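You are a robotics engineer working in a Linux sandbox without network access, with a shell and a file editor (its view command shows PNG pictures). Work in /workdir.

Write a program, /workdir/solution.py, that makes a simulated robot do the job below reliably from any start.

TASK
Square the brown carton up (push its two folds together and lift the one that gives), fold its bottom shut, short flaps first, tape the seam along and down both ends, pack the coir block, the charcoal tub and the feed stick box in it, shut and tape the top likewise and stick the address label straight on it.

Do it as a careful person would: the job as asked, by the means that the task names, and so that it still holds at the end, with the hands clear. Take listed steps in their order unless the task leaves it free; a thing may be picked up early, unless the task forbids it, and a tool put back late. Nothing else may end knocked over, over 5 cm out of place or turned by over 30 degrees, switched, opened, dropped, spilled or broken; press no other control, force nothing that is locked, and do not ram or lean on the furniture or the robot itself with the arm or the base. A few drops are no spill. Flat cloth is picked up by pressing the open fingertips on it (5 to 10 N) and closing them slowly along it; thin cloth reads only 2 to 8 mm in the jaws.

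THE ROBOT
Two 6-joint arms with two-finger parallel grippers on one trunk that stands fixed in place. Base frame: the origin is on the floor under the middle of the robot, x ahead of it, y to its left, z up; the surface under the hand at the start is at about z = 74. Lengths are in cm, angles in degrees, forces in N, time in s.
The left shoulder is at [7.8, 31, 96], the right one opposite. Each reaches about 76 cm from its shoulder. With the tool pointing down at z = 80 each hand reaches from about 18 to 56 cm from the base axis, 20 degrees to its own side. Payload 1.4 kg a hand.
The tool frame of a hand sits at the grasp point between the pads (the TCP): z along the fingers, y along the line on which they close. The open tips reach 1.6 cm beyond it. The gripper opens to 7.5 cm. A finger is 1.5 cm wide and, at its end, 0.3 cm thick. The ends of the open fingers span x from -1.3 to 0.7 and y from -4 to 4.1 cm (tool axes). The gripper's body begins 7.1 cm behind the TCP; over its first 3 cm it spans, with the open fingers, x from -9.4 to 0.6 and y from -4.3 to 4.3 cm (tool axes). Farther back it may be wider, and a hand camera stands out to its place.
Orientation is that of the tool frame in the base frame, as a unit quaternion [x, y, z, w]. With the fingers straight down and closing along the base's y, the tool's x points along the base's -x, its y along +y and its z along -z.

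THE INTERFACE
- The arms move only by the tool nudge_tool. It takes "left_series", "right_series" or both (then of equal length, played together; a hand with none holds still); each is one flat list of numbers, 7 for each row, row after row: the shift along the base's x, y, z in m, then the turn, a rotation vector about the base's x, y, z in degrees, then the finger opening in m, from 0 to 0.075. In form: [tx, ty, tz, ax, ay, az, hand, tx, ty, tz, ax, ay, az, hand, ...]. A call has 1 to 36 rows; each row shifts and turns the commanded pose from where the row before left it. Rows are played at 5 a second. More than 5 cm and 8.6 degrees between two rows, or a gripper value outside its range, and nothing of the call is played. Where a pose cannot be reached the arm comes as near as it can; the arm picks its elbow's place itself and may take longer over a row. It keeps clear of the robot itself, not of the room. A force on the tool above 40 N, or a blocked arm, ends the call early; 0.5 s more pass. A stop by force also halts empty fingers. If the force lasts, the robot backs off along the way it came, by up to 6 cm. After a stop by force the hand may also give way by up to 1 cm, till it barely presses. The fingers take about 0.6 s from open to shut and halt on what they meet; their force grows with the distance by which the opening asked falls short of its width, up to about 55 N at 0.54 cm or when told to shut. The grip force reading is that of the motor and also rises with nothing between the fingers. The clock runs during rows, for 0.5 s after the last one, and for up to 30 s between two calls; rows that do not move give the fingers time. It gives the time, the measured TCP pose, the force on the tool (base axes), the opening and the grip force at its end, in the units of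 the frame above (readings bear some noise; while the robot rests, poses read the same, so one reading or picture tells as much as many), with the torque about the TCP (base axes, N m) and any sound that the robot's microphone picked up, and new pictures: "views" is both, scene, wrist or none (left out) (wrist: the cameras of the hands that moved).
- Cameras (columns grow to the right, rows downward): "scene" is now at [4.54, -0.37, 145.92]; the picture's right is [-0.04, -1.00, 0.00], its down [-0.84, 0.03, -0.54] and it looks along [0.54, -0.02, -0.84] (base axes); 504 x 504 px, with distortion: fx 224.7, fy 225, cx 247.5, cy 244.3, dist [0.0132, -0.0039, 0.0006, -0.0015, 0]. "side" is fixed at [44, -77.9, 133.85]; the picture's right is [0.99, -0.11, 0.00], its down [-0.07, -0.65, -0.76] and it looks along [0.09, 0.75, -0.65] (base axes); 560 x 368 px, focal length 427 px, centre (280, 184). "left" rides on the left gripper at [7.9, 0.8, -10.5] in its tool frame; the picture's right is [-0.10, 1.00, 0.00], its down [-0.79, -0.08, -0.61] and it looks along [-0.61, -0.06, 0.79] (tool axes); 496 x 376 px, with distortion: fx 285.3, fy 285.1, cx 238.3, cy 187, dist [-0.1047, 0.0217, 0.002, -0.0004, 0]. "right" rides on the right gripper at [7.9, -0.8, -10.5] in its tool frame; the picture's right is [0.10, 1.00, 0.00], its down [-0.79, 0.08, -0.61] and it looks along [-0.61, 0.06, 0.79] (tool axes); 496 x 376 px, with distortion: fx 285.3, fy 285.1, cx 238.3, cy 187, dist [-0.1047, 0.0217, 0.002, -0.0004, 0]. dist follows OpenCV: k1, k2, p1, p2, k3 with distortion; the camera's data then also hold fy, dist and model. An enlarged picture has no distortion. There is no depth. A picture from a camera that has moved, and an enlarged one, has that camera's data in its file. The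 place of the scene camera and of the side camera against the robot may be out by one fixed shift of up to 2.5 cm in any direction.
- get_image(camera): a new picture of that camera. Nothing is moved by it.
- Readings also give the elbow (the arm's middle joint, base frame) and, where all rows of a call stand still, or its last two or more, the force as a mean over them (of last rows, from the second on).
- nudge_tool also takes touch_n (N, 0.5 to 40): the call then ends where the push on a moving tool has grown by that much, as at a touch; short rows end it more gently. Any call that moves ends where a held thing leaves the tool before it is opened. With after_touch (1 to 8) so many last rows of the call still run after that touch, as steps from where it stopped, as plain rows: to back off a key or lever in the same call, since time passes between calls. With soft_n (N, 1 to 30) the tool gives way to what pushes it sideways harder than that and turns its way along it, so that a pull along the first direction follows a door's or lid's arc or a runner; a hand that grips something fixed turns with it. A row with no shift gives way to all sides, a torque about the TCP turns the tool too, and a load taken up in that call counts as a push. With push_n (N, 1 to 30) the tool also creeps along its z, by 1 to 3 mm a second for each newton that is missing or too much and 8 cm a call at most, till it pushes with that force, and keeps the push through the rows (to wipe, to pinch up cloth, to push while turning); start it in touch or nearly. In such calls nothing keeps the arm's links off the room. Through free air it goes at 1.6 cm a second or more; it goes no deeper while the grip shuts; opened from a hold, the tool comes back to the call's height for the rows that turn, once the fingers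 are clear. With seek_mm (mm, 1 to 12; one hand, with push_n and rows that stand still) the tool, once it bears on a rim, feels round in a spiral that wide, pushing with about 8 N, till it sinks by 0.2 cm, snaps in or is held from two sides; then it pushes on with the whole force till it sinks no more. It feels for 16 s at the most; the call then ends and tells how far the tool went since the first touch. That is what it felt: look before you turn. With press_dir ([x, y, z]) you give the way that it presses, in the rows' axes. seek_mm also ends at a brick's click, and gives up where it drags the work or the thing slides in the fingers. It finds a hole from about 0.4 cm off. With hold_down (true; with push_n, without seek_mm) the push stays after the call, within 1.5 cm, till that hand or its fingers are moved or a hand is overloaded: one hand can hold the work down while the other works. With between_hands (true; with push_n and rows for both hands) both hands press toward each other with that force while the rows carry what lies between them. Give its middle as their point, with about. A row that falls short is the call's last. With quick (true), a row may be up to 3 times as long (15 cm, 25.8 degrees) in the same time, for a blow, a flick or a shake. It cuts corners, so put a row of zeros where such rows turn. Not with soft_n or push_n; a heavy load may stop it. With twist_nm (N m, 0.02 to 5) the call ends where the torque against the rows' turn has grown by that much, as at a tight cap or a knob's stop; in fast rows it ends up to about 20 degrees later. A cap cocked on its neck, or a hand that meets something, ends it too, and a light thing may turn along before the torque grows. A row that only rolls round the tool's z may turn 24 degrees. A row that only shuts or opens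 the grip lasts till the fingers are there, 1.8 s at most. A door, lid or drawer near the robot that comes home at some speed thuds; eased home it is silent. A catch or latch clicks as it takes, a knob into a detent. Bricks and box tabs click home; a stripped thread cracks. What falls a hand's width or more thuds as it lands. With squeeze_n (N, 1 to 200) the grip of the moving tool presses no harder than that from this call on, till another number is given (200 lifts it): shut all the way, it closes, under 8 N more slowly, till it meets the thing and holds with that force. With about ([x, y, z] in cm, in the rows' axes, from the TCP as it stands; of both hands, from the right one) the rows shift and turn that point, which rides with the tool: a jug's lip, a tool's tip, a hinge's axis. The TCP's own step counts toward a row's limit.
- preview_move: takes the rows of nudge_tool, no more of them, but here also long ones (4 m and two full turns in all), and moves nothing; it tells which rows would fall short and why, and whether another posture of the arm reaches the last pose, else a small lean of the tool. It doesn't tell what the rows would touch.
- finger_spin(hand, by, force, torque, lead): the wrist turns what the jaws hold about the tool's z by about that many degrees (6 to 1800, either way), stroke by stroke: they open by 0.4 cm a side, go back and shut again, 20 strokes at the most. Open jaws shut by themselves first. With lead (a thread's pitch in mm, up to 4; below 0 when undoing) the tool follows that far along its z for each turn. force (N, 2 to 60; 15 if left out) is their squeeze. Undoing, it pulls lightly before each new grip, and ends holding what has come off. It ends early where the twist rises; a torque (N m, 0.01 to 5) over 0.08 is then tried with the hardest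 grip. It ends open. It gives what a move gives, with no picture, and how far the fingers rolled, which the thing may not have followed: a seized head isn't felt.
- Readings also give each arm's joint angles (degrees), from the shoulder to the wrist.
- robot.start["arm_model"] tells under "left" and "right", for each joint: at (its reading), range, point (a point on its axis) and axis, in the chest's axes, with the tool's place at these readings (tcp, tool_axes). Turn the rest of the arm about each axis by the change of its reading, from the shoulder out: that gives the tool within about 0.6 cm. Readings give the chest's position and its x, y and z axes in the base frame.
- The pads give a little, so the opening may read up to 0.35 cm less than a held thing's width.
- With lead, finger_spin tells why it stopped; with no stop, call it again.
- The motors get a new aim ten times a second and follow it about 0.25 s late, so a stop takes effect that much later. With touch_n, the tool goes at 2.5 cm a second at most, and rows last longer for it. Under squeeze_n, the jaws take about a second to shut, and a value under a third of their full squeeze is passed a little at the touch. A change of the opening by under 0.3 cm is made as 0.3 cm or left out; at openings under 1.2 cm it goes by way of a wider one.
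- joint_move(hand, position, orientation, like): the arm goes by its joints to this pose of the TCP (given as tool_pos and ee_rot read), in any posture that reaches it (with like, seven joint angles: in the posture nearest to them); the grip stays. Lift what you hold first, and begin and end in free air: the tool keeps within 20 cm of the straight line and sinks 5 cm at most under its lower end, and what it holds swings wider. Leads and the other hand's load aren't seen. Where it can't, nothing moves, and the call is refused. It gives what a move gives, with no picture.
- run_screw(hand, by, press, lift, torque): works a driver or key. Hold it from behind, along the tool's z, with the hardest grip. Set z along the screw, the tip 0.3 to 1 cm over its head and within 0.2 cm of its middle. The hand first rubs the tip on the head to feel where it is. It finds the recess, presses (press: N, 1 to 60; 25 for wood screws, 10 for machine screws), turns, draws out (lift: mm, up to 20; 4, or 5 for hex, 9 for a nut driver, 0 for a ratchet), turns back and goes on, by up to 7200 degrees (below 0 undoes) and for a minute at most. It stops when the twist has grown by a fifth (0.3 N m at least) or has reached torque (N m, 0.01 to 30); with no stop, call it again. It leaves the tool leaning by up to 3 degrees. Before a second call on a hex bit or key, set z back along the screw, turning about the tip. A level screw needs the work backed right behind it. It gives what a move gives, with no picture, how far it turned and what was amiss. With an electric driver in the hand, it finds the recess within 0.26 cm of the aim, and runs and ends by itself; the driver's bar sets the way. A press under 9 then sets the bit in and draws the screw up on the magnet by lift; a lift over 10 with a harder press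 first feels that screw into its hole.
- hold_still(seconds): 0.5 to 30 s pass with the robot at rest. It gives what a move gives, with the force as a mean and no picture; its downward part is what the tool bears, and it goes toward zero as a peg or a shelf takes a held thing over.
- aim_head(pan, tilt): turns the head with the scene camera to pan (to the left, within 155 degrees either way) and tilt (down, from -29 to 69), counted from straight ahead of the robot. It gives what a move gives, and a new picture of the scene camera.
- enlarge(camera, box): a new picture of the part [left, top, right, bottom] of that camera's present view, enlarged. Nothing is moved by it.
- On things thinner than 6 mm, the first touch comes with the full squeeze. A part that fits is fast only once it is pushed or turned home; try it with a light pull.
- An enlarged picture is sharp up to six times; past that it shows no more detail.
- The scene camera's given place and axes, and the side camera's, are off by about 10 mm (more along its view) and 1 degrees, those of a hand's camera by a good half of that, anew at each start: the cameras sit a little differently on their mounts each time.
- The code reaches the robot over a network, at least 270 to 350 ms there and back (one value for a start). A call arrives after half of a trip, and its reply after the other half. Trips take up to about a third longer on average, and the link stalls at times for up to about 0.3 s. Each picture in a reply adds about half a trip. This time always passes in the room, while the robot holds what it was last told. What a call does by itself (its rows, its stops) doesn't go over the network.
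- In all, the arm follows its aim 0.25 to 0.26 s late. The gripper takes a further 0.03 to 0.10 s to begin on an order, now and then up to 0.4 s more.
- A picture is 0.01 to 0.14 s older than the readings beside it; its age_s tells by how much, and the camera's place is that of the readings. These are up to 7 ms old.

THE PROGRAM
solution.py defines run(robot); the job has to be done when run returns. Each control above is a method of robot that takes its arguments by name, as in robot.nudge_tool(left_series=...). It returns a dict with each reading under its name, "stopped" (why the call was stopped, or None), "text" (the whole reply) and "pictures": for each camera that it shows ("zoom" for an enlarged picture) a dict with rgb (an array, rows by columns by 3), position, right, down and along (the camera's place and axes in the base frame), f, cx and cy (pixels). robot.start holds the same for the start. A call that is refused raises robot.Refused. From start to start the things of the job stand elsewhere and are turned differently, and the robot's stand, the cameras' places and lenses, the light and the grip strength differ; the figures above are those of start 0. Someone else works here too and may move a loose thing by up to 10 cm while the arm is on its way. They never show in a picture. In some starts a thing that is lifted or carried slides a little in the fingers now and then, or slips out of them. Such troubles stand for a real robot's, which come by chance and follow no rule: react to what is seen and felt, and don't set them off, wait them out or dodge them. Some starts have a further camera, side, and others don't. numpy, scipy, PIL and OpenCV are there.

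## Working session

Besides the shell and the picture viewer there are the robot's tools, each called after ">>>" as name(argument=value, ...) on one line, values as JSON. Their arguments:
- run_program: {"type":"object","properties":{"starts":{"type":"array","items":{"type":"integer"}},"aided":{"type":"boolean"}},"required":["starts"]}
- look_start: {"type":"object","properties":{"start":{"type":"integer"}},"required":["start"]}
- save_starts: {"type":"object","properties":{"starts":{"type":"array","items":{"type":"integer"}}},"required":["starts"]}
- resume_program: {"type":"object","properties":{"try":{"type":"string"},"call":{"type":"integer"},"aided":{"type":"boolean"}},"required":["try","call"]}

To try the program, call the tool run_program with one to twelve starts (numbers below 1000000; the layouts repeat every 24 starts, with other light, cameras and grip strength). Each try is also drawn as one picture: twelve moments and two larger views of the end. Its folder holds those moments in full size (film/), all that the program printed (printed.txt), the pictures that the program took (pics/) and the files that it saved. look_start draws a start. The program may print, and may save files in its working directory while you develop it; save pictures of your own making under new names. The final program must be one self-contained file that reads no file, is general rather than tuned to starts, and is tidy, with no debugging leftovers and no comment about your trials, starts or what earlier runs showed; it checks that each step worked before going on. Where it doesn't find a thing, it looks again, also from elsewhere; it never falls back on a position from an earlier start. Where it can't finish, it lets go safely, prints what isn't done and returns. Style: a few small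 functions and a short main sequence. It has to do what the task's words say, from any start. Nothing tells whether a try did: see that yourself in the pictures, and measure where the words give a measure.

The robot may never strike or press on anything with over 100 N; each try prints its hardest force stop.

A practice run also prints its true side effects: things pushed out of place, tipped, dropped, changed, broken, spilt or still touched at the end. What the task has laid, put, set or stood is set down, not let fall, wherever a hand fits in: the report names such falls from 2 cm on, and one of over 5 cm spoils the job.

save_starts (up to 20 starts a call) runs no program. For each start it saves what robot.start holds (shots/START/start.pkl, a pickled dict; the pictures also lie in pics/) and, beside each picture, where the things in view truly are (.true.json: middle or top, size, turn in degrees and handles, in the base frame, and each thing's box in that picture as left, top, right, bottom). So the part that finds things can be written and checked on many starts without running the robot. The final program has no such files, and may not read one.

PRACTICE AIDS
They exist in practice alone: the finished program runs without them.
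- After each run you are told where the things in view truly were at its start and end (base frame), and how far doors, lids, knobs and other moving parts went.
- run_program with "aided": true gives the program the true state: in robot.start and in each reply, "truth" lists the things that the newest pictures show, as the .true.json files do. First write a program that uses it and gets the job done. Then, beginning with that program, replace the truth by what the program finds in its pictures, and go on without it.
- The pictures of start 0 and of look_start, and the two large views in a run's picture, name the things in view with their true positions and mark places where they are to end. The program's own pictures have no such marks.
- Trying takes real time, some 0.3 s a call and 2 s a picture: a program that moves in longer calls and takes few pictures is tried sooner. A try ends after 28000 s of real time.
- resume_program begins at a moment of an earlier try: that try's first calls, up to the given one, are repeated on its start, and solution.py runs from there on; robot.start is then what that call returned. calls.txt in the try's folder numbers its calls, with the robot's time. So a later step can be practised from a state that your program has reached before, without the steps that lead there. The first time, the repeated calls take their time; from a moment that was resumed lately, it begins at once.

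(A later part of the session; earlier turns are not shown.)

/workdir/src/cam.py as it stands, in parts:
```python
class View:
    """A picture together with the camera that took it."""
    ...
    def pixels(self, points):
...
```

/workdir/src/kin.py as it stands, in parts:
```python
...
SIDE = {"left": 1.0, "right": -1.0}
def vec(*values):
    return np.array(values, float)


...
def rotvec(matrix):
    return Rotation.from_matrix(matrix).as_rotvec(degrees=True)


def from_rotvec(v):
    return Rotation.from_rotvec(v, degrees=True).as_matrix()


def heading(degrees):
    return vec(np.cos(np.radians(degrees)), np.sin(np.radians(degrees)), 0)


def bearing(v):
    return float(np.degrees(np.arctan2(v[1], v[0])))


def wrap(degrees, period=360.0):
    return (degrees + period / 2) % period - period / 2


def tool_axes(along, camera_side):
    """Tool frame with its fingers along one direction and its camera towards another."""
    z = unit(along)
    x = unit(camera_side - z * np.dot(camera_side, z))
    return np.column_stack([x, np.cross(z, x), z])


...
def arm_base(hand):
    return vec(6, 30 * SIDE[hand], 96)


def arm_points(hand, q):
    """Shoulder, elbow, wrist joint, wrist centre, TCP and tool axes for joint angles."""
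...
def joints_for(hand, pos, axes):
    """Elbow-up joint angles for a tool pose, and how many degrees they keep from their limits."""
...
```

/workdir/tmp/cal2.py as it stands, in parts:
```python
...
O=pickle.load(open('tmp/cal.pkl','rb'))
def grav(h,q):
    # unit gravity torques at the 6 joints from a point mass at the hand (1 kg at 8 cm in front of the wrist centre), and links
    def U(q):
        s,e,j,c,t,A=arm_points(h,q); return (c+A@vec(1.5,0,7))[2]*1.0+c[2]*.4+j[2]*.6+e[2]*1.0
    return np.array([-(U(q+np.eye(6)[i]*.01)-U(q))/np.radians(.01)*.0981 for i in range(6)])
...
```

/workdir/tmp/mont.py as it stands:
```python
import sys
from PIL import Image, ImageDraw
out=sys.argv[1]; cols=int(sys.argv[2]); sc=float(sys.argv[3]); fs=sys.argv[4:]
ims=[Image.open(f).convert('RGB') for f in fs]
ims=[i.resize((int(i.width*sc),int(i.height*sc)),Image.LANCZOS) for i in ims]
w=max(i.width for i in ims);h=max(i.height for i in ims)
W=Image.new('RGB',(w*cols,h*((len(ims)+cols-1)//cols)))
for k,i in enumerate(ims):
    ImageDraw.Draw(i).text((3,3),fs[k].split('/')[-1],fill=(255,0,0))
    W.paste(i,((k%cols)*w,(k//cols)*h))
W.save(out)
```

View /workdir/tmp/a.png

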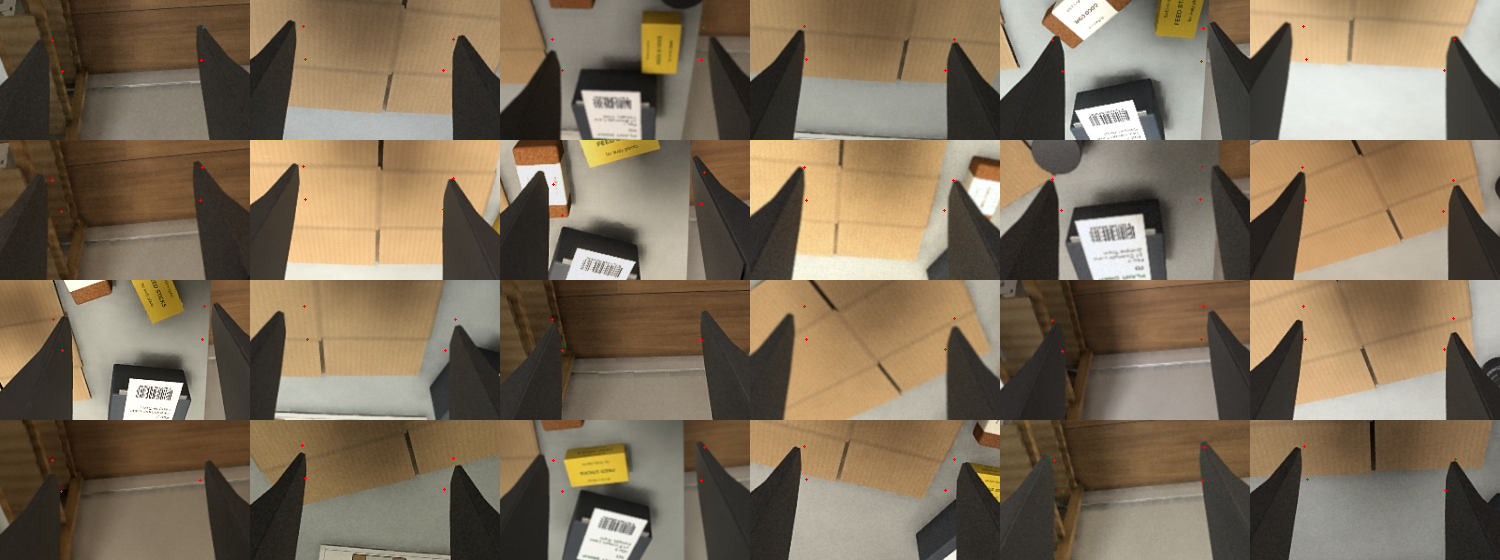

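```bash
cd /workdir && cat > tmp/t.py <<'EOF'
import pickle
exec(open('src/kin.py').read()); exec(open('src/cam.py').read())
np.set_printoptions(precision=2,suppress=True,linewidth=190)
ims=[]
for run in('015_start1','015_start15'):
    L=pickle.load(open('runs/%s/log.pkl'%run,'rb'))
    for h in SIDE:
        S=np.array([r['pictures'][h]['rgb'] for n,k,r in L['log'] if h in r.get('pictures',{})]).astype(float)
        m=np.percentile(S,75,axis=0); ims.append((255*(m/255)**.6).astype(np.uint8)[110:376])
cv2.imwrite('tmp/a.png',cv2.resize(np.vstack([np.hstack(ims[i:i+2]) for i in range(0,4,2)])[...,::-1],None,fx=1.5,fy=1.5,interpolation=cv2.INTER_CUBIC))
EOF
python3 tmp/t.py; tail -5 runs/015_start1/printed.txt
```

```text
 l t139 pos [ 37.28 -13.16  93.16] err [ 0.24 -0.03  0.25] [-0.  -0.4  0. ] F [-2.1, 1.4, -0.5] w 7.5 
 l t142 pos [28.08 -6.35 97.78] err [ 0.13 -0.19  0.25] [-0.1  0.1 -0.3] F [1.3, -0.8, -0.1] w 7.5 
 l t144 pos [40.59 -8.66 90.84] err [-0.1  -0.21  0.19] [-0.1 -0.3  0. ] F [0.2, 0.8, -0.5] w 7.5 
 l t147 pos [ 26.29 -13.68  97.3 ] err [-0.06  0.01 -0.24] [-0.1  0.2 -0.5] F [-0.9, 1.9, -2.5] w 7.5 
 l t150 pos [ 33.5  -16.86  95.34] err [-0.02 -0.21  0.1 ] [-0.  -0.1  0. ] F [-2.0, 2.3, 0.6] w 7.5 
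```

View /workdir/tmp/a.png

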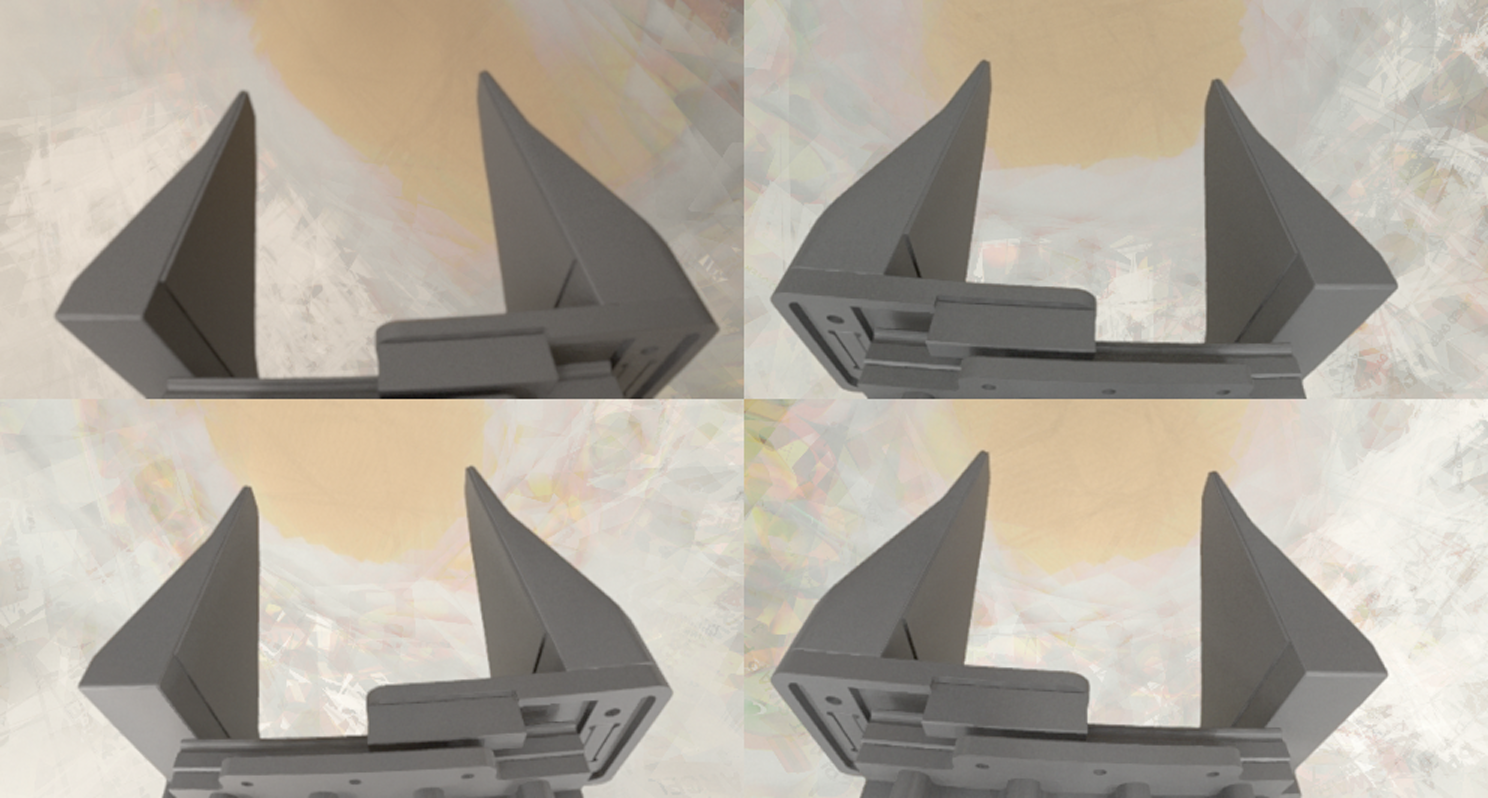

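```bash
cd /workdir && cat > tmp/t.py <<'EOF'
import pickle
exec(open('src/kin.py').read()); exec(open('src/cam.py').read())
np.set_printoptions(precision=2,suppress=True,linewidth=190)
def feats(m):
    g=cv2.resize(m.max(2).astype(np.float32),None,fx=4,fy=4,interpolation=cv2.INTER_CUBIC)
    fing=np.percentile(g[250*4:330*4],20); thr=max(fing*1.0+45,0)
    mask=(g<thr).astype(np.uint8); mask[:120*4]=0
    mask=cv2.morphologyEx(mask,cv2.MORPH_OPEN,np.ones((5,5)))
    n,lab=cv2.connectedComponents(mask); k=np.bincount(lab[-40:].ravel())[1:].argmax()+1
    v,u=np.nonzero(lab==k); P=(np.column_stack([u,v])+.5)/4-.5; out=[]
    for side in(-1,1):
        Q=P[(P[:,0]-240)*side>30]
        for d in(vec(-side*.3,-1),vec(side,0)):
            s=Q@d; out.append(Q[s>s.max()-1].mean(0))
    return np.array(out)
F=[]
for run in('015_start1','015_start15'):
    L=pickle.load(open('runs/%s/log.pkl'%run,'rb'))
    for h in SIDE:
        S=np.array([r['pictures'][h]['rgb'] for n,k,r in L['log'] if h in r.get('pictures',{})]).astype(float)
        f=feats(np.percentile(S,75,axis=0)); print(run,h,f.ravel()); F.append((run,h,f))
for s in range(24):
    r=pickle.load(open('shots/%d/start.pkl'%s,'rb'))
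    for h in SIDE:
        try: f=feats(r['pictures'][h]['rgb']); F.append((s,h,f))
        except Exception as e: continue
        if h=='right': print(s,h,f.ravel().round(0))
pickle.dump(F,open('tmp/feat.pkl','wb'))
EOF
python3 tmp/t.py
```

```text
015_start1 left [162.75 171.05  37.57 319.3  321.78 157.57 478.67 328.88]
015_start1 right [160.68 150.49  18.33 308.96 313.78 163.05 434.43 299.96]
015_start15 left [164.97 168.67  53.08 299.76 312.86 155.28 445.17 301.72]
015_start15 right [159.86 145.1   18.32 296.89 311.78 158.77 427.44 291.57]
0 right [151. 141.   0. 308. 320. 156. 465. 311.]
1 right [161. 151.  19. 309. 314. 163. 495. 239.]
2 right [147. 143.   0. 305. 314. 157. 449. 308.]
3 right [155. 144.   0. 182. 310. 159. 449. 275.]
4 right [160. 148.  18. 298. 315. 161. 437. 296.]
5 right [161. 153.  15. 309. 316. 166. 436. 306.]
7 right [150. 154.   0. 323. 314. 167. 447. 320.]
8 right [159. 161.  16. 321. 313. 173. 433. 315.]
9 right [162. 153.   0. 359. 317. 166. 495. 240.]
10 right [157. 147.   0. 312. 325. 163. 470. 321.]
11 right [157. 148.   7. 305. 313. 162. 434. 302.]
12 right [153. 137.   0. 295. 316. 149. 443. 291.]
13 right [176. 147.  20. 353. 335. 161. 495. 249.]
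14 right [139. 133.   0. 294. 311. 149. 452. 303.]
15 right [160. 145.  19. 297. 312. 159. 428. 291.]
16 right [168. 167.  49. 307. 311. 178. 414. 306.]
17 right [166. 153.   0. 326. 316. 167. 470. 162.]
18 right [139. 154.   0. 317. 303. 168. 430. 324.]
19 right [156. 144.   4. 297. 313. 157. 438. 296.]
21 right [166. 152.  40. 291. 312. 163. 422. 291.]
22 right [150. 147.   0. 291. 307. 161. 427. 304.]
23 right [158. 147.  26. 282. 305. 160. 412. 287.]
```

```bash
cd /workdir && cat > tmp/t.py <<'EOF'
import pickle
exec(open('tmp/cal2.py').read().split('for run in O')[0]); exec(open('src/cam.py').read())
F=pickle.load(open('tmp/feat.pkl','rb'))
r=pickle.load(open('shots/1/start.pkl','rb')); V={}
for h in SIDE:
    v=View(r['pictures'][h]); p=np.array(r[h+'_tool_pos']);R=Rotation.from_quat(r[h+'_ee_rot']).as_matrix()
    v.eye=R.T@(v.eye-p); v.axes=R.T@v.axes; V[h]=v
def mount(h,f,T):
    return least_squares(lambda x:(V[h].pixels(np.array([T*[1,-1,1],T])-x)-f[[0,2]]).ravel(),np.zeros(3))
G=[(s,h,f) for s,h,f in F[4:] if 135<f[2,0]-f[0,0]<180 and abs(f[0,1]-155)<30 and abs(f[2,1]-155)<30]
print(len(G))
for T in(vec(.7,3.9,1.6),vec(.5,3.9,1.6),vec(.5,3.95,1.6),vec(.5,3.85,1.6)):
    M=np.array([mount(h,f,T).x for s,h,f in G]); print(T,M.mean(0),M.std(0),np.mean([np.abs(mount(h,f,T).fun).max() for s,h,f in G]))
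T=vec(.6,3.9,1.6)
MT={(s,h):mount(h,f,T).x for s,h,f in F[:4]}; print(MT)
for run in O:
  for h in SIDE:
    D=[d for d in O[run] if d['h']==h]
    for d in D: d['g']=grav(h,d['q'])
    D=[d for d in D if d['n']>95 and d['med']<.35 and d['cov'].max()<.75]
    print(run,h,len(D))
    for name,use in (('off',[0,1]),('+base',[0,1,5]),('+posoff',[0,1,3]),('+sag',[0,1,2]),('+tool',[0,1,4]),('+pos+sag',[0,1,2,3])):
        def pose(P,d):
            q=d['q']+P[0]+P[2]*d['g']; R=arm_points(h,q)[5]; p=arm_points(h,q+P[3])[4]+R@P[4,:3]; R=R@from_rotvec(P[4,3:])
            B=from_rotvec(P[5,3:]); return arm_base(h)+P[5,:3]+B@(p-arm_base(h)),B@R
        def res(x):
            P=np.zeros((7,6)); P[use]=x.reshape(-1,6); out=[]
            for d in D:
                p,R=pose(P,d)
                ce=d['R'].T@(d['e0']-d['p']); cA=d['R'].T@d['A0']
                e=p+R@(ce+MT[run,h]+P[1,:3]); A=R@from_rotvec(P[1,3:])@cA
                out+=list((e+A[:,2]*30)-(d['e']+d['A'][:,2]*30))+list(rotvec(A@d['A'].T)*.3)
            w=np.array([.02,.2,.05,.02,.05,.03,.02])[:,None]*np.ones(6); w[1,:3]=2
            return np.r_[out,x*w[use].ravel()]
        r=least_squares(res,np.zeros(6*len(use)),loss='soft_l1',f_scale=.15); e=r.fun[:6*len(D)].reshape(-1,6)
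        P=np.zeros((7,6)); P[use]=r.x.reshape(-1,6)
        print('  %-9s'%name,'c%.2f'%r.cost,np.median(abs(e),0)*1.5*[1,1,1,3.3,3.3,3.3],*r.x.reshape(-1,6).round(1),'tcp',np.mean([pose(P,d)[0]-d['p'] for d in D],0))
EOF
python3 tmp/t.py
```

```text
29
[0.7 3.9 1.6] [0.11 0.09 0.01] [0.54 0.38 0.6 ] 1.0642017449751027
[0.5 3.9 1.6] [-0.09  0.09  0.01] [0.54 0.38 0.6 ] 1.064201763068308
[0.5  3.95 1.6 ] [ 0.01  0.09 -0.14] [0.55 0.38 0.6 ] 1.0642017241687296
[0.5  3.85 1.6 ] [-0.18  0.1   0.17] [0.54 0.38 0.59] 1.0642017436121454
{('015_start1', 'left'): array([ 0.26, -0.18,  0.5 ]), ('015_start1', 'right'): array([ 0.21,  0.06, -0.12]), ('015_start15', 'left'): array([ 0.71,  0.03, -0.44]), ('015_start15', 'right'): array([ 0.08,  0.15, -0.35])}
015_start1 left 15
  off       c2.21 [0.34 0.48 0.47 0.4  0.85 0.41] [ -1.5  -5.5   9.1 -11.2  -0.6  -3.3] [ 0.7  0.  -0.1  1.1 -0.2 -1.2] tcp [-0.96 -0.85  1.12]
  +base     c0.84 [0.2  0.27 0.13 0.33 0.45 0.33] [-0.1 -1.7  2.  -9.1  0.6 -3.9] [-0.   0.   0.1  0.4  0.1 -0.4] [-3.   0.9  0.2  1.1 -0.3 -0. ] tcp [-1.7  -0.78  1.55]
  +posoff   c1.68 [0.47 0.39 0.35 0.23 0.68 0.46] [-1.4 -3.   0.4 -5.5 -1.2 -4.4] [ 0.   0.  -0.1  0.8  0.3 -0.2] [ 0.5  0.5  4.1 -1.2  6.3  8.8] tcp [-1.6  -0.87  1.28]
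  +sag      c1.63 [0.38 0.4  0.18 0.58 1.03 0.35] [ -1.4  -8.5   7.3 -10.2   0.9  -2.9] [ 0.6  0.   0.   1.  -0.8 -1.4] [ 0.   0.3  0.3 -1.3  1.9 -0.5] tcp [-1.1  -0.79  1.34]
  +tool     c1.64 [0.43 0.27 0.26 0.41 0.92 0.39] [ -1.7  -2.4   5.4 -10.5  -0.7  -3.8] [ 0.   0.  -0.   0.1 -0.  -0. ] [ 1.2  0.7 -1.4  1.4 -0.3 -0.6] tcp [-1.57 -0.81  1.48]
  +pos+sag  c0.99 [0.32 0.33 0.07 0.43 0.68 0.35] [ 0.2 -4.3  2.3 -4.7  1.4 -3.2] [ 0.   0.  -0.   0.  -0.9 -0.1] [ 0.   0.2 -0.4 -2.4  1.4 -0.3] [-1.4 -1.4  5.8 -1.7  3.3  4.3] tcp [-1.8  -0.94  1.43]
015_start1 right 21
  off       c0.58 [0.09 0.12 0.05 0.29 0.64 0.18] [-0.2 -0.7  1.4 -1.5 -0.7 -1. ] [ 0.   0.  -0.1 -0.3 -0.5 -0.2] tcp [-0.07  0.01 -0.19]
  +base     c0.46 [0.06 0.1  0.04 0.26 0.42 0.21] [-0.2 -0.6  0.5 -0.9 -0.7 -1.1] [-0.   0.  -0.1 -0.3 -0.4 -0.1] [-0.2  0.1 -0.3 -0.2 -0.1 -0.1] tcp [-0.15  0.07 -0.13]
  +posoff   c0.51 [0.06 0.1  0.07 0.26 0.5  0.14] [-0.3 -0.4  0.2 -0.8 -0.5 -1.3] [-0.   0.  -0.1 -0.4 -0.4 -0. ] [ 0.2  0.1  0.8 -0.2 -0.3  0.3] tcp [-0.1   0.06 -0.21]
  +sag      c0.46 [0.08 0.11 0.06 0.24 0.5  0.18] [-0.2 -1.4  0.8 -1.3 -0.6 -1. ] [ 0.   0.  -0.1 -0.4 -0.3 -0.1] [-0.   0.1  0.1  0.5  0.6  1.7] tcp [-0.1   0.01 -0.12]
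  +tool     c0.53 [0.12 0.11 0.04 0.3  0.62 0.19] [-0.2 -0.7  1.5 -1.7 -0.7 -1. ] [-0.  0. -0. -0. -0. -0.] [ 0.   0.1 -0.3 -0.3 -0.4 -0.2] tcp [-0.06 -0.01 -0.03]
  +pos+sag  c0.45 [0.07 0.1  0.06 0.3  0.5  0.17] [-0.3 -0.9  0.2 -0.9 -0.5 -1.2] [-0.   0.  -0.1 -0.4 -0.3 -0. ] [0.  0.1 0.1 0.5 0.5 1.5] [ 0.1 -0.3  0.7 -0.3 -0.3  0.1] tcp [-0.1   0.04 -0.12]
015_start15 left 21
  off       c1.00 [0.16 0.2  0.21 0.26 0.58 0.42] [-1.2 -0.9  2.  -3.  -1.5  1.5] [-0.1  0.  -0.   0.5 -0.1 -0.2] tcp [-0.33 -0.5  -0.1 ]
  +base     c0.49 [0.13 0.14 0.08 0.31 0.23 0.23] [-0.3 -0.1  0.7 -2.5 -0.6  2. ] [-0.1  0.  -0.   0.4 -0.  -0.5] [-0.7  0.  -0.2  0.5 -1.  -0.1] tcp [-0.53 -0.52 -0.12]
  +posoff   c0.65 [0.13 0.12 0.14 0.33 0.25 0.19] [-0.2 -0.7  0.3 -1.6 -1.3  2.2] [-0.1 -0.  -0.   0.3 -0.1 -0. ] [-0.9  0.2  1.2 -0.7  0.9  0.1] tcp [-0.47 -0.55 -0.16]
  +sag      c0.90 [0.14 0.16 0.21 0.37 0.58 0.36] [-1.2 -1.8  3.7 -3.1 -1.5  1.4] [-0.1  0.  -0.   0.4 -0.1 -0.1] [ 0.   0.1 -0.2 -0.2  0.2  0.2] tcp [-0.38 -0.46 -0.12]
  +tool     c0.97 [0.14 0.22 0.21 0.21 0.59 0.3 ] [-1.2 -0.8  2.  -3.  -1.5  1.2] [-0. -0. -0.  0. -0.  0.] [-0.1 -0.  -0.1  0.5  0.   0.2] tcp [-0.33 -0.51 -0.04]
  +pos+sag  c0.62 [0.1  0.12 0.14 0.24 0.18 0.18] [-0.3 -0.9  0.7 -1.6 -1.4  2.2] [-0.2 -0.  -0.   0.3 -0.1 -0.1] [-0.   0.  -0.1 -0.2  0.1 -0.1] [-0.8 -0.1  1.5 -0.8  0.8  0. ] tcp [-0.49 -0.53 -0.14]
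015_start15 right 22
  off       c3.04 [0.1  0.13 0.15 0.38 0.8  0.27] [-0.2 -0.9  1.5 -1.5  0.2  3.2] [ 0.  -0.  -0.1 -0.1 -0.8 -0. ] tcp [ 0.03 -0.07 -0.21]
  +base     c2.85 [0.11 0.18 0.09 0.38 0.52 0.23] [ 0.3 -0.4  1.1 -1.5  0.1  3.5] [-0.  -0.  -0.1 -0.3 -0.6  0.4] [-0.1 -0.3 -0.  -0.7 -0.4  0.1] tcp [-0.05  0.01 -0.17]
  +posoff   c2.89 [0.07 0.16 0.13 0.47 0.53 0.25] [-0.1 -0.5  0.1 -0.7  0.6  3.1] [-0.  -0.  -0.1 -0.2 -0.6  0.1] [-0.2  0.2  0.8 -0.  -1.1 -0.9] tcp [-0.04 -0.01 -0.2 ]
  +sag      c2.95 [0.09 0.17 0.14 0.35 0.7  0.2 ] [-0.1 -1.5  0.6 -1.5  0.3  3.3] [ 0.   0.  -0.1 -0.1 -0.6 -0. ] [0.  0.1 0.2 0.3 0.3 0.3] tcp [-0.   -0.07 -0.17]
  +tool     c2.98 [0.1  0.11 0.16 0.37 0.79 0.28] [-0.2 -0.7  1.6 -1.8  0.2  2.7] [-0.   0.  -0.  -0.  -0.1  0. ] [-0.   0.1 -0.3 -0.1 -0.8  0.4] tcp [ 0.01 -0.14 -0.03]
  +pos+sag  c2.86 [0.08 0.14 0.12 0.45 0.53 0.24] [-0.1 -0.8  0.2 -0.8  0.6  3.2] [-0.  -0.  -0.1 -0.2 -0.5  0.1] [-0.   0.   0.   0.4  0.2  0.5] [-0.2 -0.1  0.8 -0.2 -1.  -0.8] tcp [-0.04 -0.03 -0.15]
```

```bash
cd /workdir && cat > tmp/t2.py <<'EOF'
src=open('tmp/t.py').read().split('for run in O:\n  for h')[0]
exec(src)
DOWN=tool_axes(-Z,-X)
for run in O:
  for h in SIDE:
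    D=[d for d in O[run] if d['h']==h]
    for d in D: d['g']=grav(h,d['q'])
    D=[d for d in D if d['n']>95 and d['med']<.35 and d['cov'].max()<.75]
    print(run,h,len(D))
    for name,use,br in (('+shift',[0,1,5],5),('+shift+sag',[0,1,2,5],5),('+base',[0,1,5],.03)):
        def pose(P,d):
            q=d['q']+P[0]+P[2]*d['g']; R=arm_points(h,q)[5]; p=arm_points(h,q+P[3])[4]+R@P[4,:3]; R=R@from_rotvec(P[4,3:])
            B=from_rotvec(P[5,3:]); return arm_base(h)+P[5,:3]+B@(p-arm_base(h)),B@R
        def res(x):
            P=np.zeros((7,6)); P[use]=x.reshape(-1,6); out=[]
            for d in D:
                p,R=pose(P,d)
                ce=d['R'].T@(d['e0']-d['p']); cA=d['R'].T@d['A0']
                e=p+R@(ce+MT[run,h]+P[1,:3]); A=R@from_rotvec(P[1,3:])@cA
                out+=list((e+A[:,2]*30)-(d['e']+d['A'][:,2]*30))+list(rotvec(A@d['A'].T)*.3)
            w=np.array([.02,.2,.05,.02,.05,.03,.02])[:,None]*np.ones(6); w[1,:3]=1; w[5,3:]=br
            return np.r_[out,x*w[use].ravel()]
        r=least_squares(res,np.zeros(6*len(use)),loss='soft_l1',f_scale=.15); e=r.fun[:6*len(D)].reshape(-1,6)
        P=np.zeros((7,6)); P[use]=r.x.reshape(-1,6)
        print('  %-9s'%name,'c%.2f'%r.cost,np.median(abs(e),0)*1.5*[1,1,1,3.3,3.3,3.3],*r.x.reshape(-1,6).round(1))
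        o=[]
        for p in([35,30,80],[35,15,80],[35,0,80],[45,20,80],[30,13,96]):
            p=vec(*p)*[1,SIDE[h],1]; q=joints_for(h,p,DOWN)[0]; o.append((pose(P,dict(q=q,g=grav(h,q)))[0]-p).round(1))
        print('        ',*o)
EOF
python3 tmp/t2.py | tail -28
```

```text
015_start1 left 15
  +shift    c0.89 [0.25 0.17 0.15 0.65 0.54 0.31] [ 0.5 -1.1  1.6 -8.7  0.5 -3.3] [ 0.  -0.   0.2  0.1 -0.2 -0. ] [-3.4  0.7  0.2  0.  -0.   0. ]
         [-0.6  0.5 -0.2] [-0.7 -0.6 -0.1] [-1.  -1.4  0.1] [-0.4 -0.1 -0.1] [-0.8 -1.  -0.2]
  +shift+sag c0.83 [0.21 0.17 0.15 0.55 0.45 0.22] [ 0.6 -3.8  1.7 -8.4  0.9 -3.1] [ 0.  -0.   0.1 -0.1 -0.3 -0. ] [ 0.   0.1  0.2 -0.3  0.6 -0.7] [-3.2  0.2 -0.3  0.  -0.   0. ]
         [-0.6  0.  -0.1] [-0.7 -1.   0.1] [-1.  -1.6  0.2] [-0.5 -0.4  0. ] [-1.1 -1.2 -0.3]
  +base     c0.82 [0.18 0.22 0.12 0.35 0.43 0.31] [-0.1 -1.8  1.8 -9.   0.6 -4.1] [-0.1  0.   0.3  0.4  0.1 -0.3] [-3.   1.   0.4  1.3 -0.2 -0. ]
         [0.1 0.8 0.5] [-0.2 -0.4  0.3] [-0.8 -1.3  0.3] [0.1 0.1 0.6] [-0.6 -1.   0. ]
015_start1 right 21
  +shift    c0.48 [0.07 0.09 0.05 0.31 0.43 0.2 ] [-0.6 -0.7  0.6 -0.9 -0.6 -1.3] [-0.   0.  -0.1 -0.2 -0.4 -0.2] [-0.2  0.2 -0.3 -0.  -0.  -0. ]
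         [-0.1  0.  -0.2] [ 0.   0.1 -0.1] [ 0.1  0.1 -0. ] [ 0.1 -0.  -0. ] [-0.1  0.1 -0.2]
  +shift+sag c0.42 [0.05 0.08 0.04 0.27 0.49 0.12] [-0.5 -0.9  0.6 -1.1 -0.6 -1.2] [-0.   0.  -0.  -0.3 -0.2 -0.2] [-0.   0.   0.   0.4  0.3  1.4] [-0.2  0.2 -0.  -0.  -0.  -0. ]
         [-0.1  0.  -0. ] [-0.   0.1  0. ] [0.1 0.1 0. ] [ 0. -0. -0.] [-0.   0.1 -0.1]
  +base     c0.46 [0.07 0.09 0.04 0.27 0.41 0.2 ] [-0.2 -0.7  0.6 -0.9 -0.7 -1.1] [-0.   0.  -0.1 -0.3 -0.3 -0.1] [-0.2  0.1 -0.3 -0.3 -0.1 -0.1]
         [-0.   0.  -0.2] [-0.   0.1 -0.2] [ 0.   0.1 -0.1] [ 0.  -0.  -0.1] [-0.1  0.1 -0.3]
015_start15 left 21
  +shift    c0.59 [0.12 0.12 0.08 0.39 0.23 0.15] [ 0.4 -0.5  0.9 -2.6 -0.9  2.6] [-0.2 -0.   0.1 -0.  -0.   0.1] [-1.4 -0.4 -0.2  0.  -0.   0. ]
         [-0.8  0.3 -0.4] [-0.6 -0.  -0.4] [-0.4 -0.3 -0.4] [-0.5  0.2 -0.4] [-0.5 -0.2 -0.5]
  +shift+sag c0.57 [0.13 0.14 0.14 0.31 0.22 0.2 ] [ 0.3 -1.7  2.4 -2.4 -1.   2.5] [-0.2 -0.   0.  -0.  -0.   0.1] [ 0.   0.1 -0.2 -0.   0.  -0.4] [-1.2 -0.6 -0.5  0.  -0.   0. ]
         [-0.9  0.1 -0.5] [-0.7 -0.1 -0.5] [-0.5 -0.3 -0.4] [-0.6  0.  -0.4] [-0.6 -0.2 -0.6]
  +base     c0.46 [0.13 0.13 0.09 0.29 0.21 0.2 ] [-0.3 -0.3  0.8 -2.5 -0.6  1.8] [-0.2  0.   0.   0.4  0.  -0.3] [-0.7  0.  -0.1  0.6 -0.9 -0.2]
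         [0.1 0.3 0.1] [ 0.   0.  -0.1] [-0.1 -0.2 -0.2] [0.2 0.  0.1] [-0.2 -0.2 -0.3]
015_start15 right 22
  +shift    c3.00 [0.1  0.13 0.15 0.36 0.75 0.24] [-0.3 -0.6  1.2 -1.5  0.2  3. ] [ 0.   0.  -0.1 -0.  -0.8 -0. ] [-0.2  0.1  0.  -0.  -0.  -0. ]
         [-0.2  0.1 -0.1] [-0.1  0.1 -0.1] [ 0.1  0.1 -0.1] [-0.   0.  -0.1] [ 0.   0.1 -0.2]
  +shift+sag c2.90 [0.11 0.14 0.13 0.31 0.57 0.19] [-0.1 -0.8  0.6 -2.7  0.4  3.3] [-0.   0.  -0.1 -0.1 -0.6 -0.1] [0.  0.  0.3 0.1 0.2 0.5] [-0.1 -0.   0.6 -0.  -0.  -0. ]
         [-0.1  0.1  0.1] [-0.1  0.1  0.1] [ 0.   0.1 -0.1] [-0.1  0.  -0.1] [ 0.1  0.2 -0.2]
  +base     c2.82 [0.11 0.17 0.09 0.35 0.54 0.23] [ 0.3 -0.6  1.4 -1.6  0.   3.7] [-0.1 -0.  -0.3 -0.3 -0.5  0.3] [-0.  -0.2 -0.1 -0.8 -0.5  0.1]
         [-0.   0.  -0.1] [-0.1 -0.  -0.3] [-0.1  0.  -0.5] [ 0.1  0.1 -0.1] [-0.1  0.2 -0.5]
```

```bash
cd /workdir
cat > tmp/t.py <<'EOF'
import json,pickle
exec(open('src/kin.py').read())
np.set_printoptions(precision=0,suppress=True,linewidth=190)
for s in range(24):
    T={}
    for c in('scene','side','left','right'):
        for t in json.load(open('shots/%d/pics/000_%s.true.json'%(s,c)))['things']: T[t['name']]=t
    c=np.array(T['brown carton']['centre']); yaw=T['brown carton']['yaw']+90; u=heading(yaw); v=heading(yaw+90)
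    loc=lambda n:(np.array([(np.array(T[n]['centre'])-c)@u,(np.array(T[n]['centre'])-c)@v]) if n in T else None)
    dl=lambda p,h='left':np.linalg.norm((p-arm_base(h))[:2])
    print('%2d'%s,c[:2],'yaw%4.0f'%yaw,'L:fold %2.0f ctr %2.0f R:ctr %2.0f fold %2.0f'%(dl(c+11*v),dl(c),dl(c,'right'),dl(c-26*v,'right')),'coir',loc('coir block'),'tub',loc('charcoal tub'),'box',loc('feed stick box'),'lab',loc('address label'),'%2.0f'%dl(np.array(T['address label']['centre'])),'gun',loc('green tape gun'),'%3.0f'%wrap(T['green tape gun']['yaw']-yaw),'%2.0f'%dl(np.array(T['green tape gun']['centre']),'right'))
EOF
python3 tmp/t.py
```

```text
Traceback (most recent call last):
  File "/workdir/tmp/t.py", line 8, in <module>
    c=np.array(T['brown carton']['centre']); yaw=T['brown carton']['yaw']+90; u=heading(yaw); v=heading(yaw+90)
               ~^^^^^^^^^^^^^^^^
KeyError: 'brown carton'
```

```bash
cd /workdir && sed -i "s/    c=np.array(T\['brown carton'\]\['centre'\]); yaw=T\['brown carton'\]\['yaw'\]+90; u=heading(yaw); v=heading(yaw+90)/    b=T['brown carton back wall']; yaw=bearing(-np.array(b['axis'])); u=heading(yaw); v=heading(yaw+90); c=np.array(b['centre'])+15*v/" tmp/t.py && python3 tmp/t.py
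```

```text
 0 [ 45. -14.] yaw  -3 L:fold 52 ctr 59 R:ctr 43 fold 39 coir [ 2. 17.] tub [22. 13.] box [ 4. 30.] lab [16. 27.] 60 gun [  4. -35.]   8 45Traceback (most recent call last):
  File "/workdir/tmp/t.py", line 11, in <module>
    print('%2d'%s,c[:2],'yaw%4.0f'%yaw,'L:fold %2.0f ctr %2.0f R:ctr %2.0f fold %2.0f'%(dl(c+11*v),dl(c),dl(c,'right'),dl(c-26*v,'right')),'coir',loc('coir block'),'tub',loc('charcoal tub'),'box',loc('feed stick box'),'lab',loc('address label'),'%2.0f'%dl(np.array(T['address label']['centre'])),'gun',loc('green tape gun'),'%3.0f'%wrap(T['green tape gun']['yaw']-yaw),'%2.0f'%dl(np.array(T['green tape gun']['centre']),'right'))
                                                                                                                                                                                                                                                                                                                                                 ~^^^^^^^^^^^^^^^^^^
KeyError: 'green tape gun'
```

```bash
cd /workdir && cat tmp/sum.py | head -30; python3 tmp/sum.py | cut -c1-220 | head -30
```

```text
import json,pickle,glob,os
for s in range(24):
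    T={}
    for c in ['scene','left','right','side']:
        f=f'shots/{s}/pics/000_{c}.true.json'
        if os.path.exists(f):
            for t in json.load(open(f))['things']: T[t['name']]=t
    d=pickle.load(open(f'shots/{s}/start.pkl','rb'))
    print('==',s,list(d['pictures']),d['left_tool_pos'],d['right_tool_pos'],d['head pan, tilt'],d['chest position'], d['pictures']['scene']['f'])
    for n,t in T.items():
        if 'carton' in n and 'inside' not in n: continue
        print('  ',n,t.get('centre',t.get('top')),t.get('size'),t.get('yaw'),t.get('handles',''))
    for n in ['back wall','right wall','left wall','back bottom flap','back top flap']:
        t=T.get('brown carton '+n)
        if t: print('     ',n,t['centre'],t['pivot'],t['axis'],t['now'])
== 0 ['scene', 'right', 'left', 'side'] [27.34, 44.29, 100.48] [33.16, -21.44, 95.95] [-2.3, 57.2] [-0.01, -0.01, 96.0] 224.7
   coir block [48.6, 3.6, 75.8] [10.0, 5.2, 3.6] 7.0 
   brown carton inside [40.8, -13.5, 81.8] [20.8, 13.8] -93.0 
   charcoal tub [68.4, -2.0, 76.8] [5.2, 5.2, 5.6] -6.0 
   feed stick box [50.8, 15.9, 75.5] [8.5, 4.8, 3.0] -97.0 
   address label [62.9, 12.0, 81.5] [7.6, 11.4, 0.0] -83.0 
   green tape gun [46.9, -49.0, 76.9] [30.7, 12.5, 5.8] 5.0 [[37.8, -51.5, 76.9]]
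      back wall [44.4, -28.7, 75.1] [43.7, -39.7, 74.9] [-1.0, 0.06, 0.0] 178.0
      right wall [44.1, -32.2, 74.4] [44.6, -24.7, 74.3] [-1.0, 0.06, 0.0] 2.0
      left wall [45.4, -10.2, 74.8] [45.0, -17.7, 74.9] [-1.0, 0.06, 0.0] 2.0
      back bottom flap [35.5, -28.2, 75.1] [39.3, -28.4, 75.1] [-0.06, -1.0, 0.0] 0.0
      back top flap [53.2, -29.2, 75.1] [49.4, -29.0, 75.1] [0.06, 1.0, 0.0] 0.0
== 1 ['scene', 'right', 'left', 'side'] [30.65, 13.06, 96.06] [36.31, -24.12, 95.98] [-5.0, 56.8] [-0.01, -0.0, 95.99] 220.3
   coir block [34.0, 3.0, 75.8] [10.0, 5.2, 3.6] -2.0 
   brown carton inside [38.5, -14.5, 81.8] [20.8, 13.8] -90.0 
   charcoal tub [35.0, 15.2, 76.8] [5.2, 5.2, 5.6] -20.0 
   feed stick box [45.6, 13.3, 75.5] [8.5, 4.8, 3.0] 180.0 
   address label [54.5, 7.0, 81.5] [7.6, 11.4, 0.0] -90.0 
      back wall [43.0, -29.5, 75.1] [43.0, -40.5, 74.9] [-1.0, 0.0, 0.0] 178.0
      right wall [43.0, -33.0, 74.4] [43.0, -25.5, 74.3] [-1.0, 0.0, 0.0] 2.0
      left wall [43.0, -11.0, 74.8] [43.0, -18.5, 74.9] [-1.0, 0.0, 0.0] 2.0
      back bottom flap [34.1, -29.5, 75.1] [37.9, -29.5, 75.1] [0.0, -1.0, 0.0] 0.0
      back top flap [51.9, -29.5, 75.1] [48.1, -29.5, 75.1] [0.0, 1.0, 0.0] 0.0
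== 2 ['scene', 'right', 'left', 'side'] [34.41, 19.31, 95.99] [30.98, -12.21, 96.04] [-0.1, 56.0] [-0.01, 0.01, 95.99] 237.9
   coir block [41.0, 13.5, 75.8] [10.0, 5.2, 3.6] -56.0 
   brown carton inside [32.6, -8.7, 81.8] [20.8, 13.8] -92.0 
   charcoal tub [29.3, 18.8, 76.8] [5.2, 5.2, 5.6] 56.0 
   feed stick box [41.8, 24.5, 75.5] [8.5, 4.8, 3.0] 168.0 
   address label [57.8, 14.6, 81.5] [7.6, 11.4, 0.0] -83.0 
   label feeder [60.4, 14.9, 77.7] [12.0, 11.8, 7.5] -83.0 Exception ignored on flushing sys.stdout:
BrokenPipeError: [Errno 32] Broken pipe
```

```bash
cd /workdir && cat > tmp/lay.py <<'EOF'
import json,pickle
exec(open('src/kin.py').read())
np.set_printoptions(precision=0,suppress=True,linewidth=190)
for s in range(24):
    T={}
    for c in('scene','side','left','right'):
        for t in json.load(open('shots/%d/pics/000_%s.true.json'%(s,c)))['things']: T[t['name']]=t
    b=T['brown carton back wall']; yaw=bearing(-np.array(b['axis'])); u=heading(yaw); v=heading(yaw+90); c=np.array(b['centre'])+15*v
    dl=lambda p,h='left':np.linalg.norm((p-arm_base(h))[:2])
    def loc(n,h=None):
        if n not in T: return '      ?      '
        p=np.array(T[n]['centre']); return '%3.0f,%3.0f'%((p-c)@u,(p-c)@v)+(' y%4.0f'%wrap(T[n]['yaw']-yaw+(90 if 'lab' in n else 0)) if h else '')+' d%2.0f'%dl(p,h or 'left')
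    print('%2d'%s,'%2.0f,%3.0f'%tuple(c[:2]),'yaw%4.0f'%yaw,'L:fold %2.0f ctr %2.0f R:ctr %2.0f fold %2.0f'%(dl(c+11*v),dl(c),dl(c,'right'),dl(c-26*v,'right')),'|coir',loc('coir block'),'|tub',loc('charcoal tub'),'|box',loc('feed stick box'),'|lab',loc('address label','left'),'|gun',loc('green tape gun','right'))
EOF
python3 tmp/lay.py
```

```text
 0 45,-14 yaw  -3 L:fold 52 ctr 59 R:ctr 43 fold 39 |coir   2, 17 d50 |tub  22, 13 d70 |box   4, 30 d47 |lab  16, 27 y  10 d60 |gun   4,-35 y   8 d45
 1 43,-14 yaw  -0 L:fold 50 ctr 58 R:ctr 40 fold 38 |coir  -9, 18 d39 |tub  -8, 30 d33 |box   3, 28 d43 |lab  12, 22 y   0 d54 |gun       ?      
 2 37, -9 yaw  -2 L:fold 42 ctr 50 R:ctr 38 fold 30 |coir   3, 22 d39 |tub  -9, 27 d26 |box   3, 33 d36 |lab  20, 24 y   9 d54 |gun  10,-33 y  14 d42
 3 46, -5 yaw   3 L:fold 46 ctr 53 R:ctr 48 fold 42 |coir  -7, 20 d36 |tub   3, 28 d42 |box   3, 18 d45 |lab  13, 22 y -12 d53 |gun   4,-33 y  -2 d47
 4 45,-18 yaw  -2 L:fold 54 ctr 62 R:ctr 41 fold 41 |coir  -4, 17 d47 |tub -17, 26 d31 |box  -9, 27 d38 |lab  10, 22 y -24 d56 |gun       ?      
 5 38, -7 yaw  23 L:fold 39 ctr 49 R:ctr 39 fold 42 |coir  -1, 20 d30 |tub   9, 16 d39 |box   8, 28 d29 |lab  23, 14 y -24 d49 |gun       ?      
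 6 43,-14 yaw   2 L:fold 49 ctr 57 R:ctr 41 fold 39 |coir -13, 15 d37 |tub -17, 29 d24 |box  -8, 24 d35 |lab   9, 21 y -16 d50 |gun       ?      
 7 44,-26 yaw  37 L:fold 57 ctr 68 R:ctr 38 fold 56 |coir   8, 19 d48 |tub  14, 24 d45 |box  20, 15 d55 |lab  27,  6 y -31 d66 |gun -16,-32 y -38 d54
 8 41,-22 yaw  21 L:fold 52 ctr 62 R:ctr 36 fold 47 |coir   6, 23 d42 |tub  15, 14 d55 |box  18, 24 d49 |lab  30, 15 y -15 d63 |gun  -6,-38 y -11 d52
 9 33,-18 yaw  23 L:fold 44 ctr 55 R:ctr 30 fold 40 |coir   3, 22 d35 |tub  14, 21 d40 |box  19, 28 d36 |lab  26, 18 y -26 d49 |gun  -7,-34 y -34 d41
10 38,-13 yaw  -7 L:fold 46 ctr 54 R:ctr 36 fold 30 |coir  -6, 15 d39 |tub  -9, 25 d31 |box   6, 20 d47 |lab  15, 21 y -19 d55 |gun  12,-33 y  13 d43
11 37,-19 yaw   9 L:fold 48 ctr 58 R:ctr 33 fold 38 |coir   6, 17 d46 |tub  -5, 24 d35 |box   8, 27 d41 |lab  22, 18 y -29 d57 |gun   1,-42 y  -4 d49
12 50, -9 yaw -30 L:fold 57 ctr 58 R:ctr 49 fold 31 |coir -21, 12 d36 |tub -27, 19 d31 |box -14, 24 d45 |lab  -2, 26 y   9 d57 |gun  18,-31 y  43 d47
13 29,-17 yaw  10 L:fold 42 ctr 53 R:ctr 27 fold 31 |coir   3, 27 d30 |tub  17, 15 d48 |box  16, 26 d39 |lab  28, 21 y -16 d52 |gun       ?      
14 39,-16 yaw  20 L:fold 46 ctr 56 R:ctr 36 fold 43 |coir  -0, 20 d37 |tub   5, 32 d30 |box  15, 24 d43 |lab  26, 18 y -18 d56 |gun  -6,-36 y -12 d45
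15 43,-10 yaw  -0 L:fold 47 ctr 54 R:ctr 42 fold 37 |coir  -9, 18 d36 |tub -12, 27 d27 |box   2, 22 d43 |lab  12, 22 y   0 d52 |gun       ?      
16 49,-16 yaw  10 L:fold 54 ctr 63 R:ctr 45 fold 49 |coir   1, 19 d48 |tub   0, 29 d42 |box  13, 26 d54 |lab  21, 18 y -17 d65 |gun  -0,-33 y   9 d52
17 34, -8 yaw -26 L:fold 43 ctr 47 R:ctr 35 fold 16 |coir -17, 14 d26 |tub -23, 23 d18 |box  -8, 19 d33 |lab  -0, 26 y  48 d41 |gun  14,-33 y  27 d30
18 43,-16 yaw  26 L:fold 48 ctr 59 R:ctr 40 fold 49 |coir   0, 20 d40 |tub   5, 30 d33 |box  15, 22 d45 |lab  23, 16 y -12 d55 |gun       ?      
19 42,-14 yaw   9 L:fold 48 ctr 57 R:ctr 39 fold 41 |coir  -7, 19 d37 |tub  -4, 29 d32 |box   9, 23 d46 |lab  18, 16 y -18 d57 |gun       ?      
20 45,-15 yaw  16 L:fold 50 ctr 60 R:ctr 42 fold 47 |coir   3, 19 d46 |tub   5, 27 d41 |box  15, 22 d52 |lab  24, 18 y -15 d61 |gun       ?      
21 53,-24 yaw  -0 L:fold 64 ctr 72 R:ctr 47 fold 51 |coir  -9, 18 d53 |tub -15, 29 d41 |box   3, 18 d62 |lab  12, 22 y   0 d67 |gun       ?      
22 40,-21 yaw   6 L:fold 52 ctr 61 R:ctr 35 fold 41 |coir  -3, 21 d42 |tub   0, 31 d37 |box   8, 19 d51 |lab  22, 18 y -18 d62 |gun   6,-35 y   9 d51
23 53,-24 yaw   5 L:fold 63 ctr 72 R:ctr 47 fold 53 |coir  -3, 17 d56 |tub -11, 26 d45 |box   3, 26 d55 |lab  15, 21 y  -1 d69 |gun       ?      
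```

```bash
cd /workdir && for r in runs/00[3-9]*; do echo $r $(ls $r/pics | grep -c png) $(ls $r/pics | grep zoom | grep png | tr '\n' ' '); done; ls runs
```

```text
runs/003_start0 12 002_zoom.png 003_zoom.png 004_zoom.png 005_zoom.png 006_zoom.png 007_zoom.png 009_zoom.png 010_zoom.png
runs/004_start0 13 023_zoom.png 025_zoom.png 028_zoom.png 029_zoom.png 037_zoom.png 038_zoom.png
runs/005_start1 16 006_zoom.png 015_zoom.png 024_zoom.png 027_zoom.png
runs/006_start1 4
runs/007_start1 8 010_zoom.png 015_zoom.png
runs/008_start1 8 009_zoom.png 014_zoom.png
runs/009_start1 8 009_zoom.png 014_zoom.png
003_start0
004_start0
005_start1
006_start1
007_start1
008_start1
009_start1
010_start1
011_start1
012_start1
013_start1
014_start1
015_start1
015_start15
```

```bash
cd /workdir && python3 tmp/mont.py tmp/a.png 4 0.8 runs/003_start0/pics/*zoom.png; python3 tmp/mont.py tmp/b.png 3 1 runs/005_start1/pics/*zoom.png
```

```text
(no output)
```

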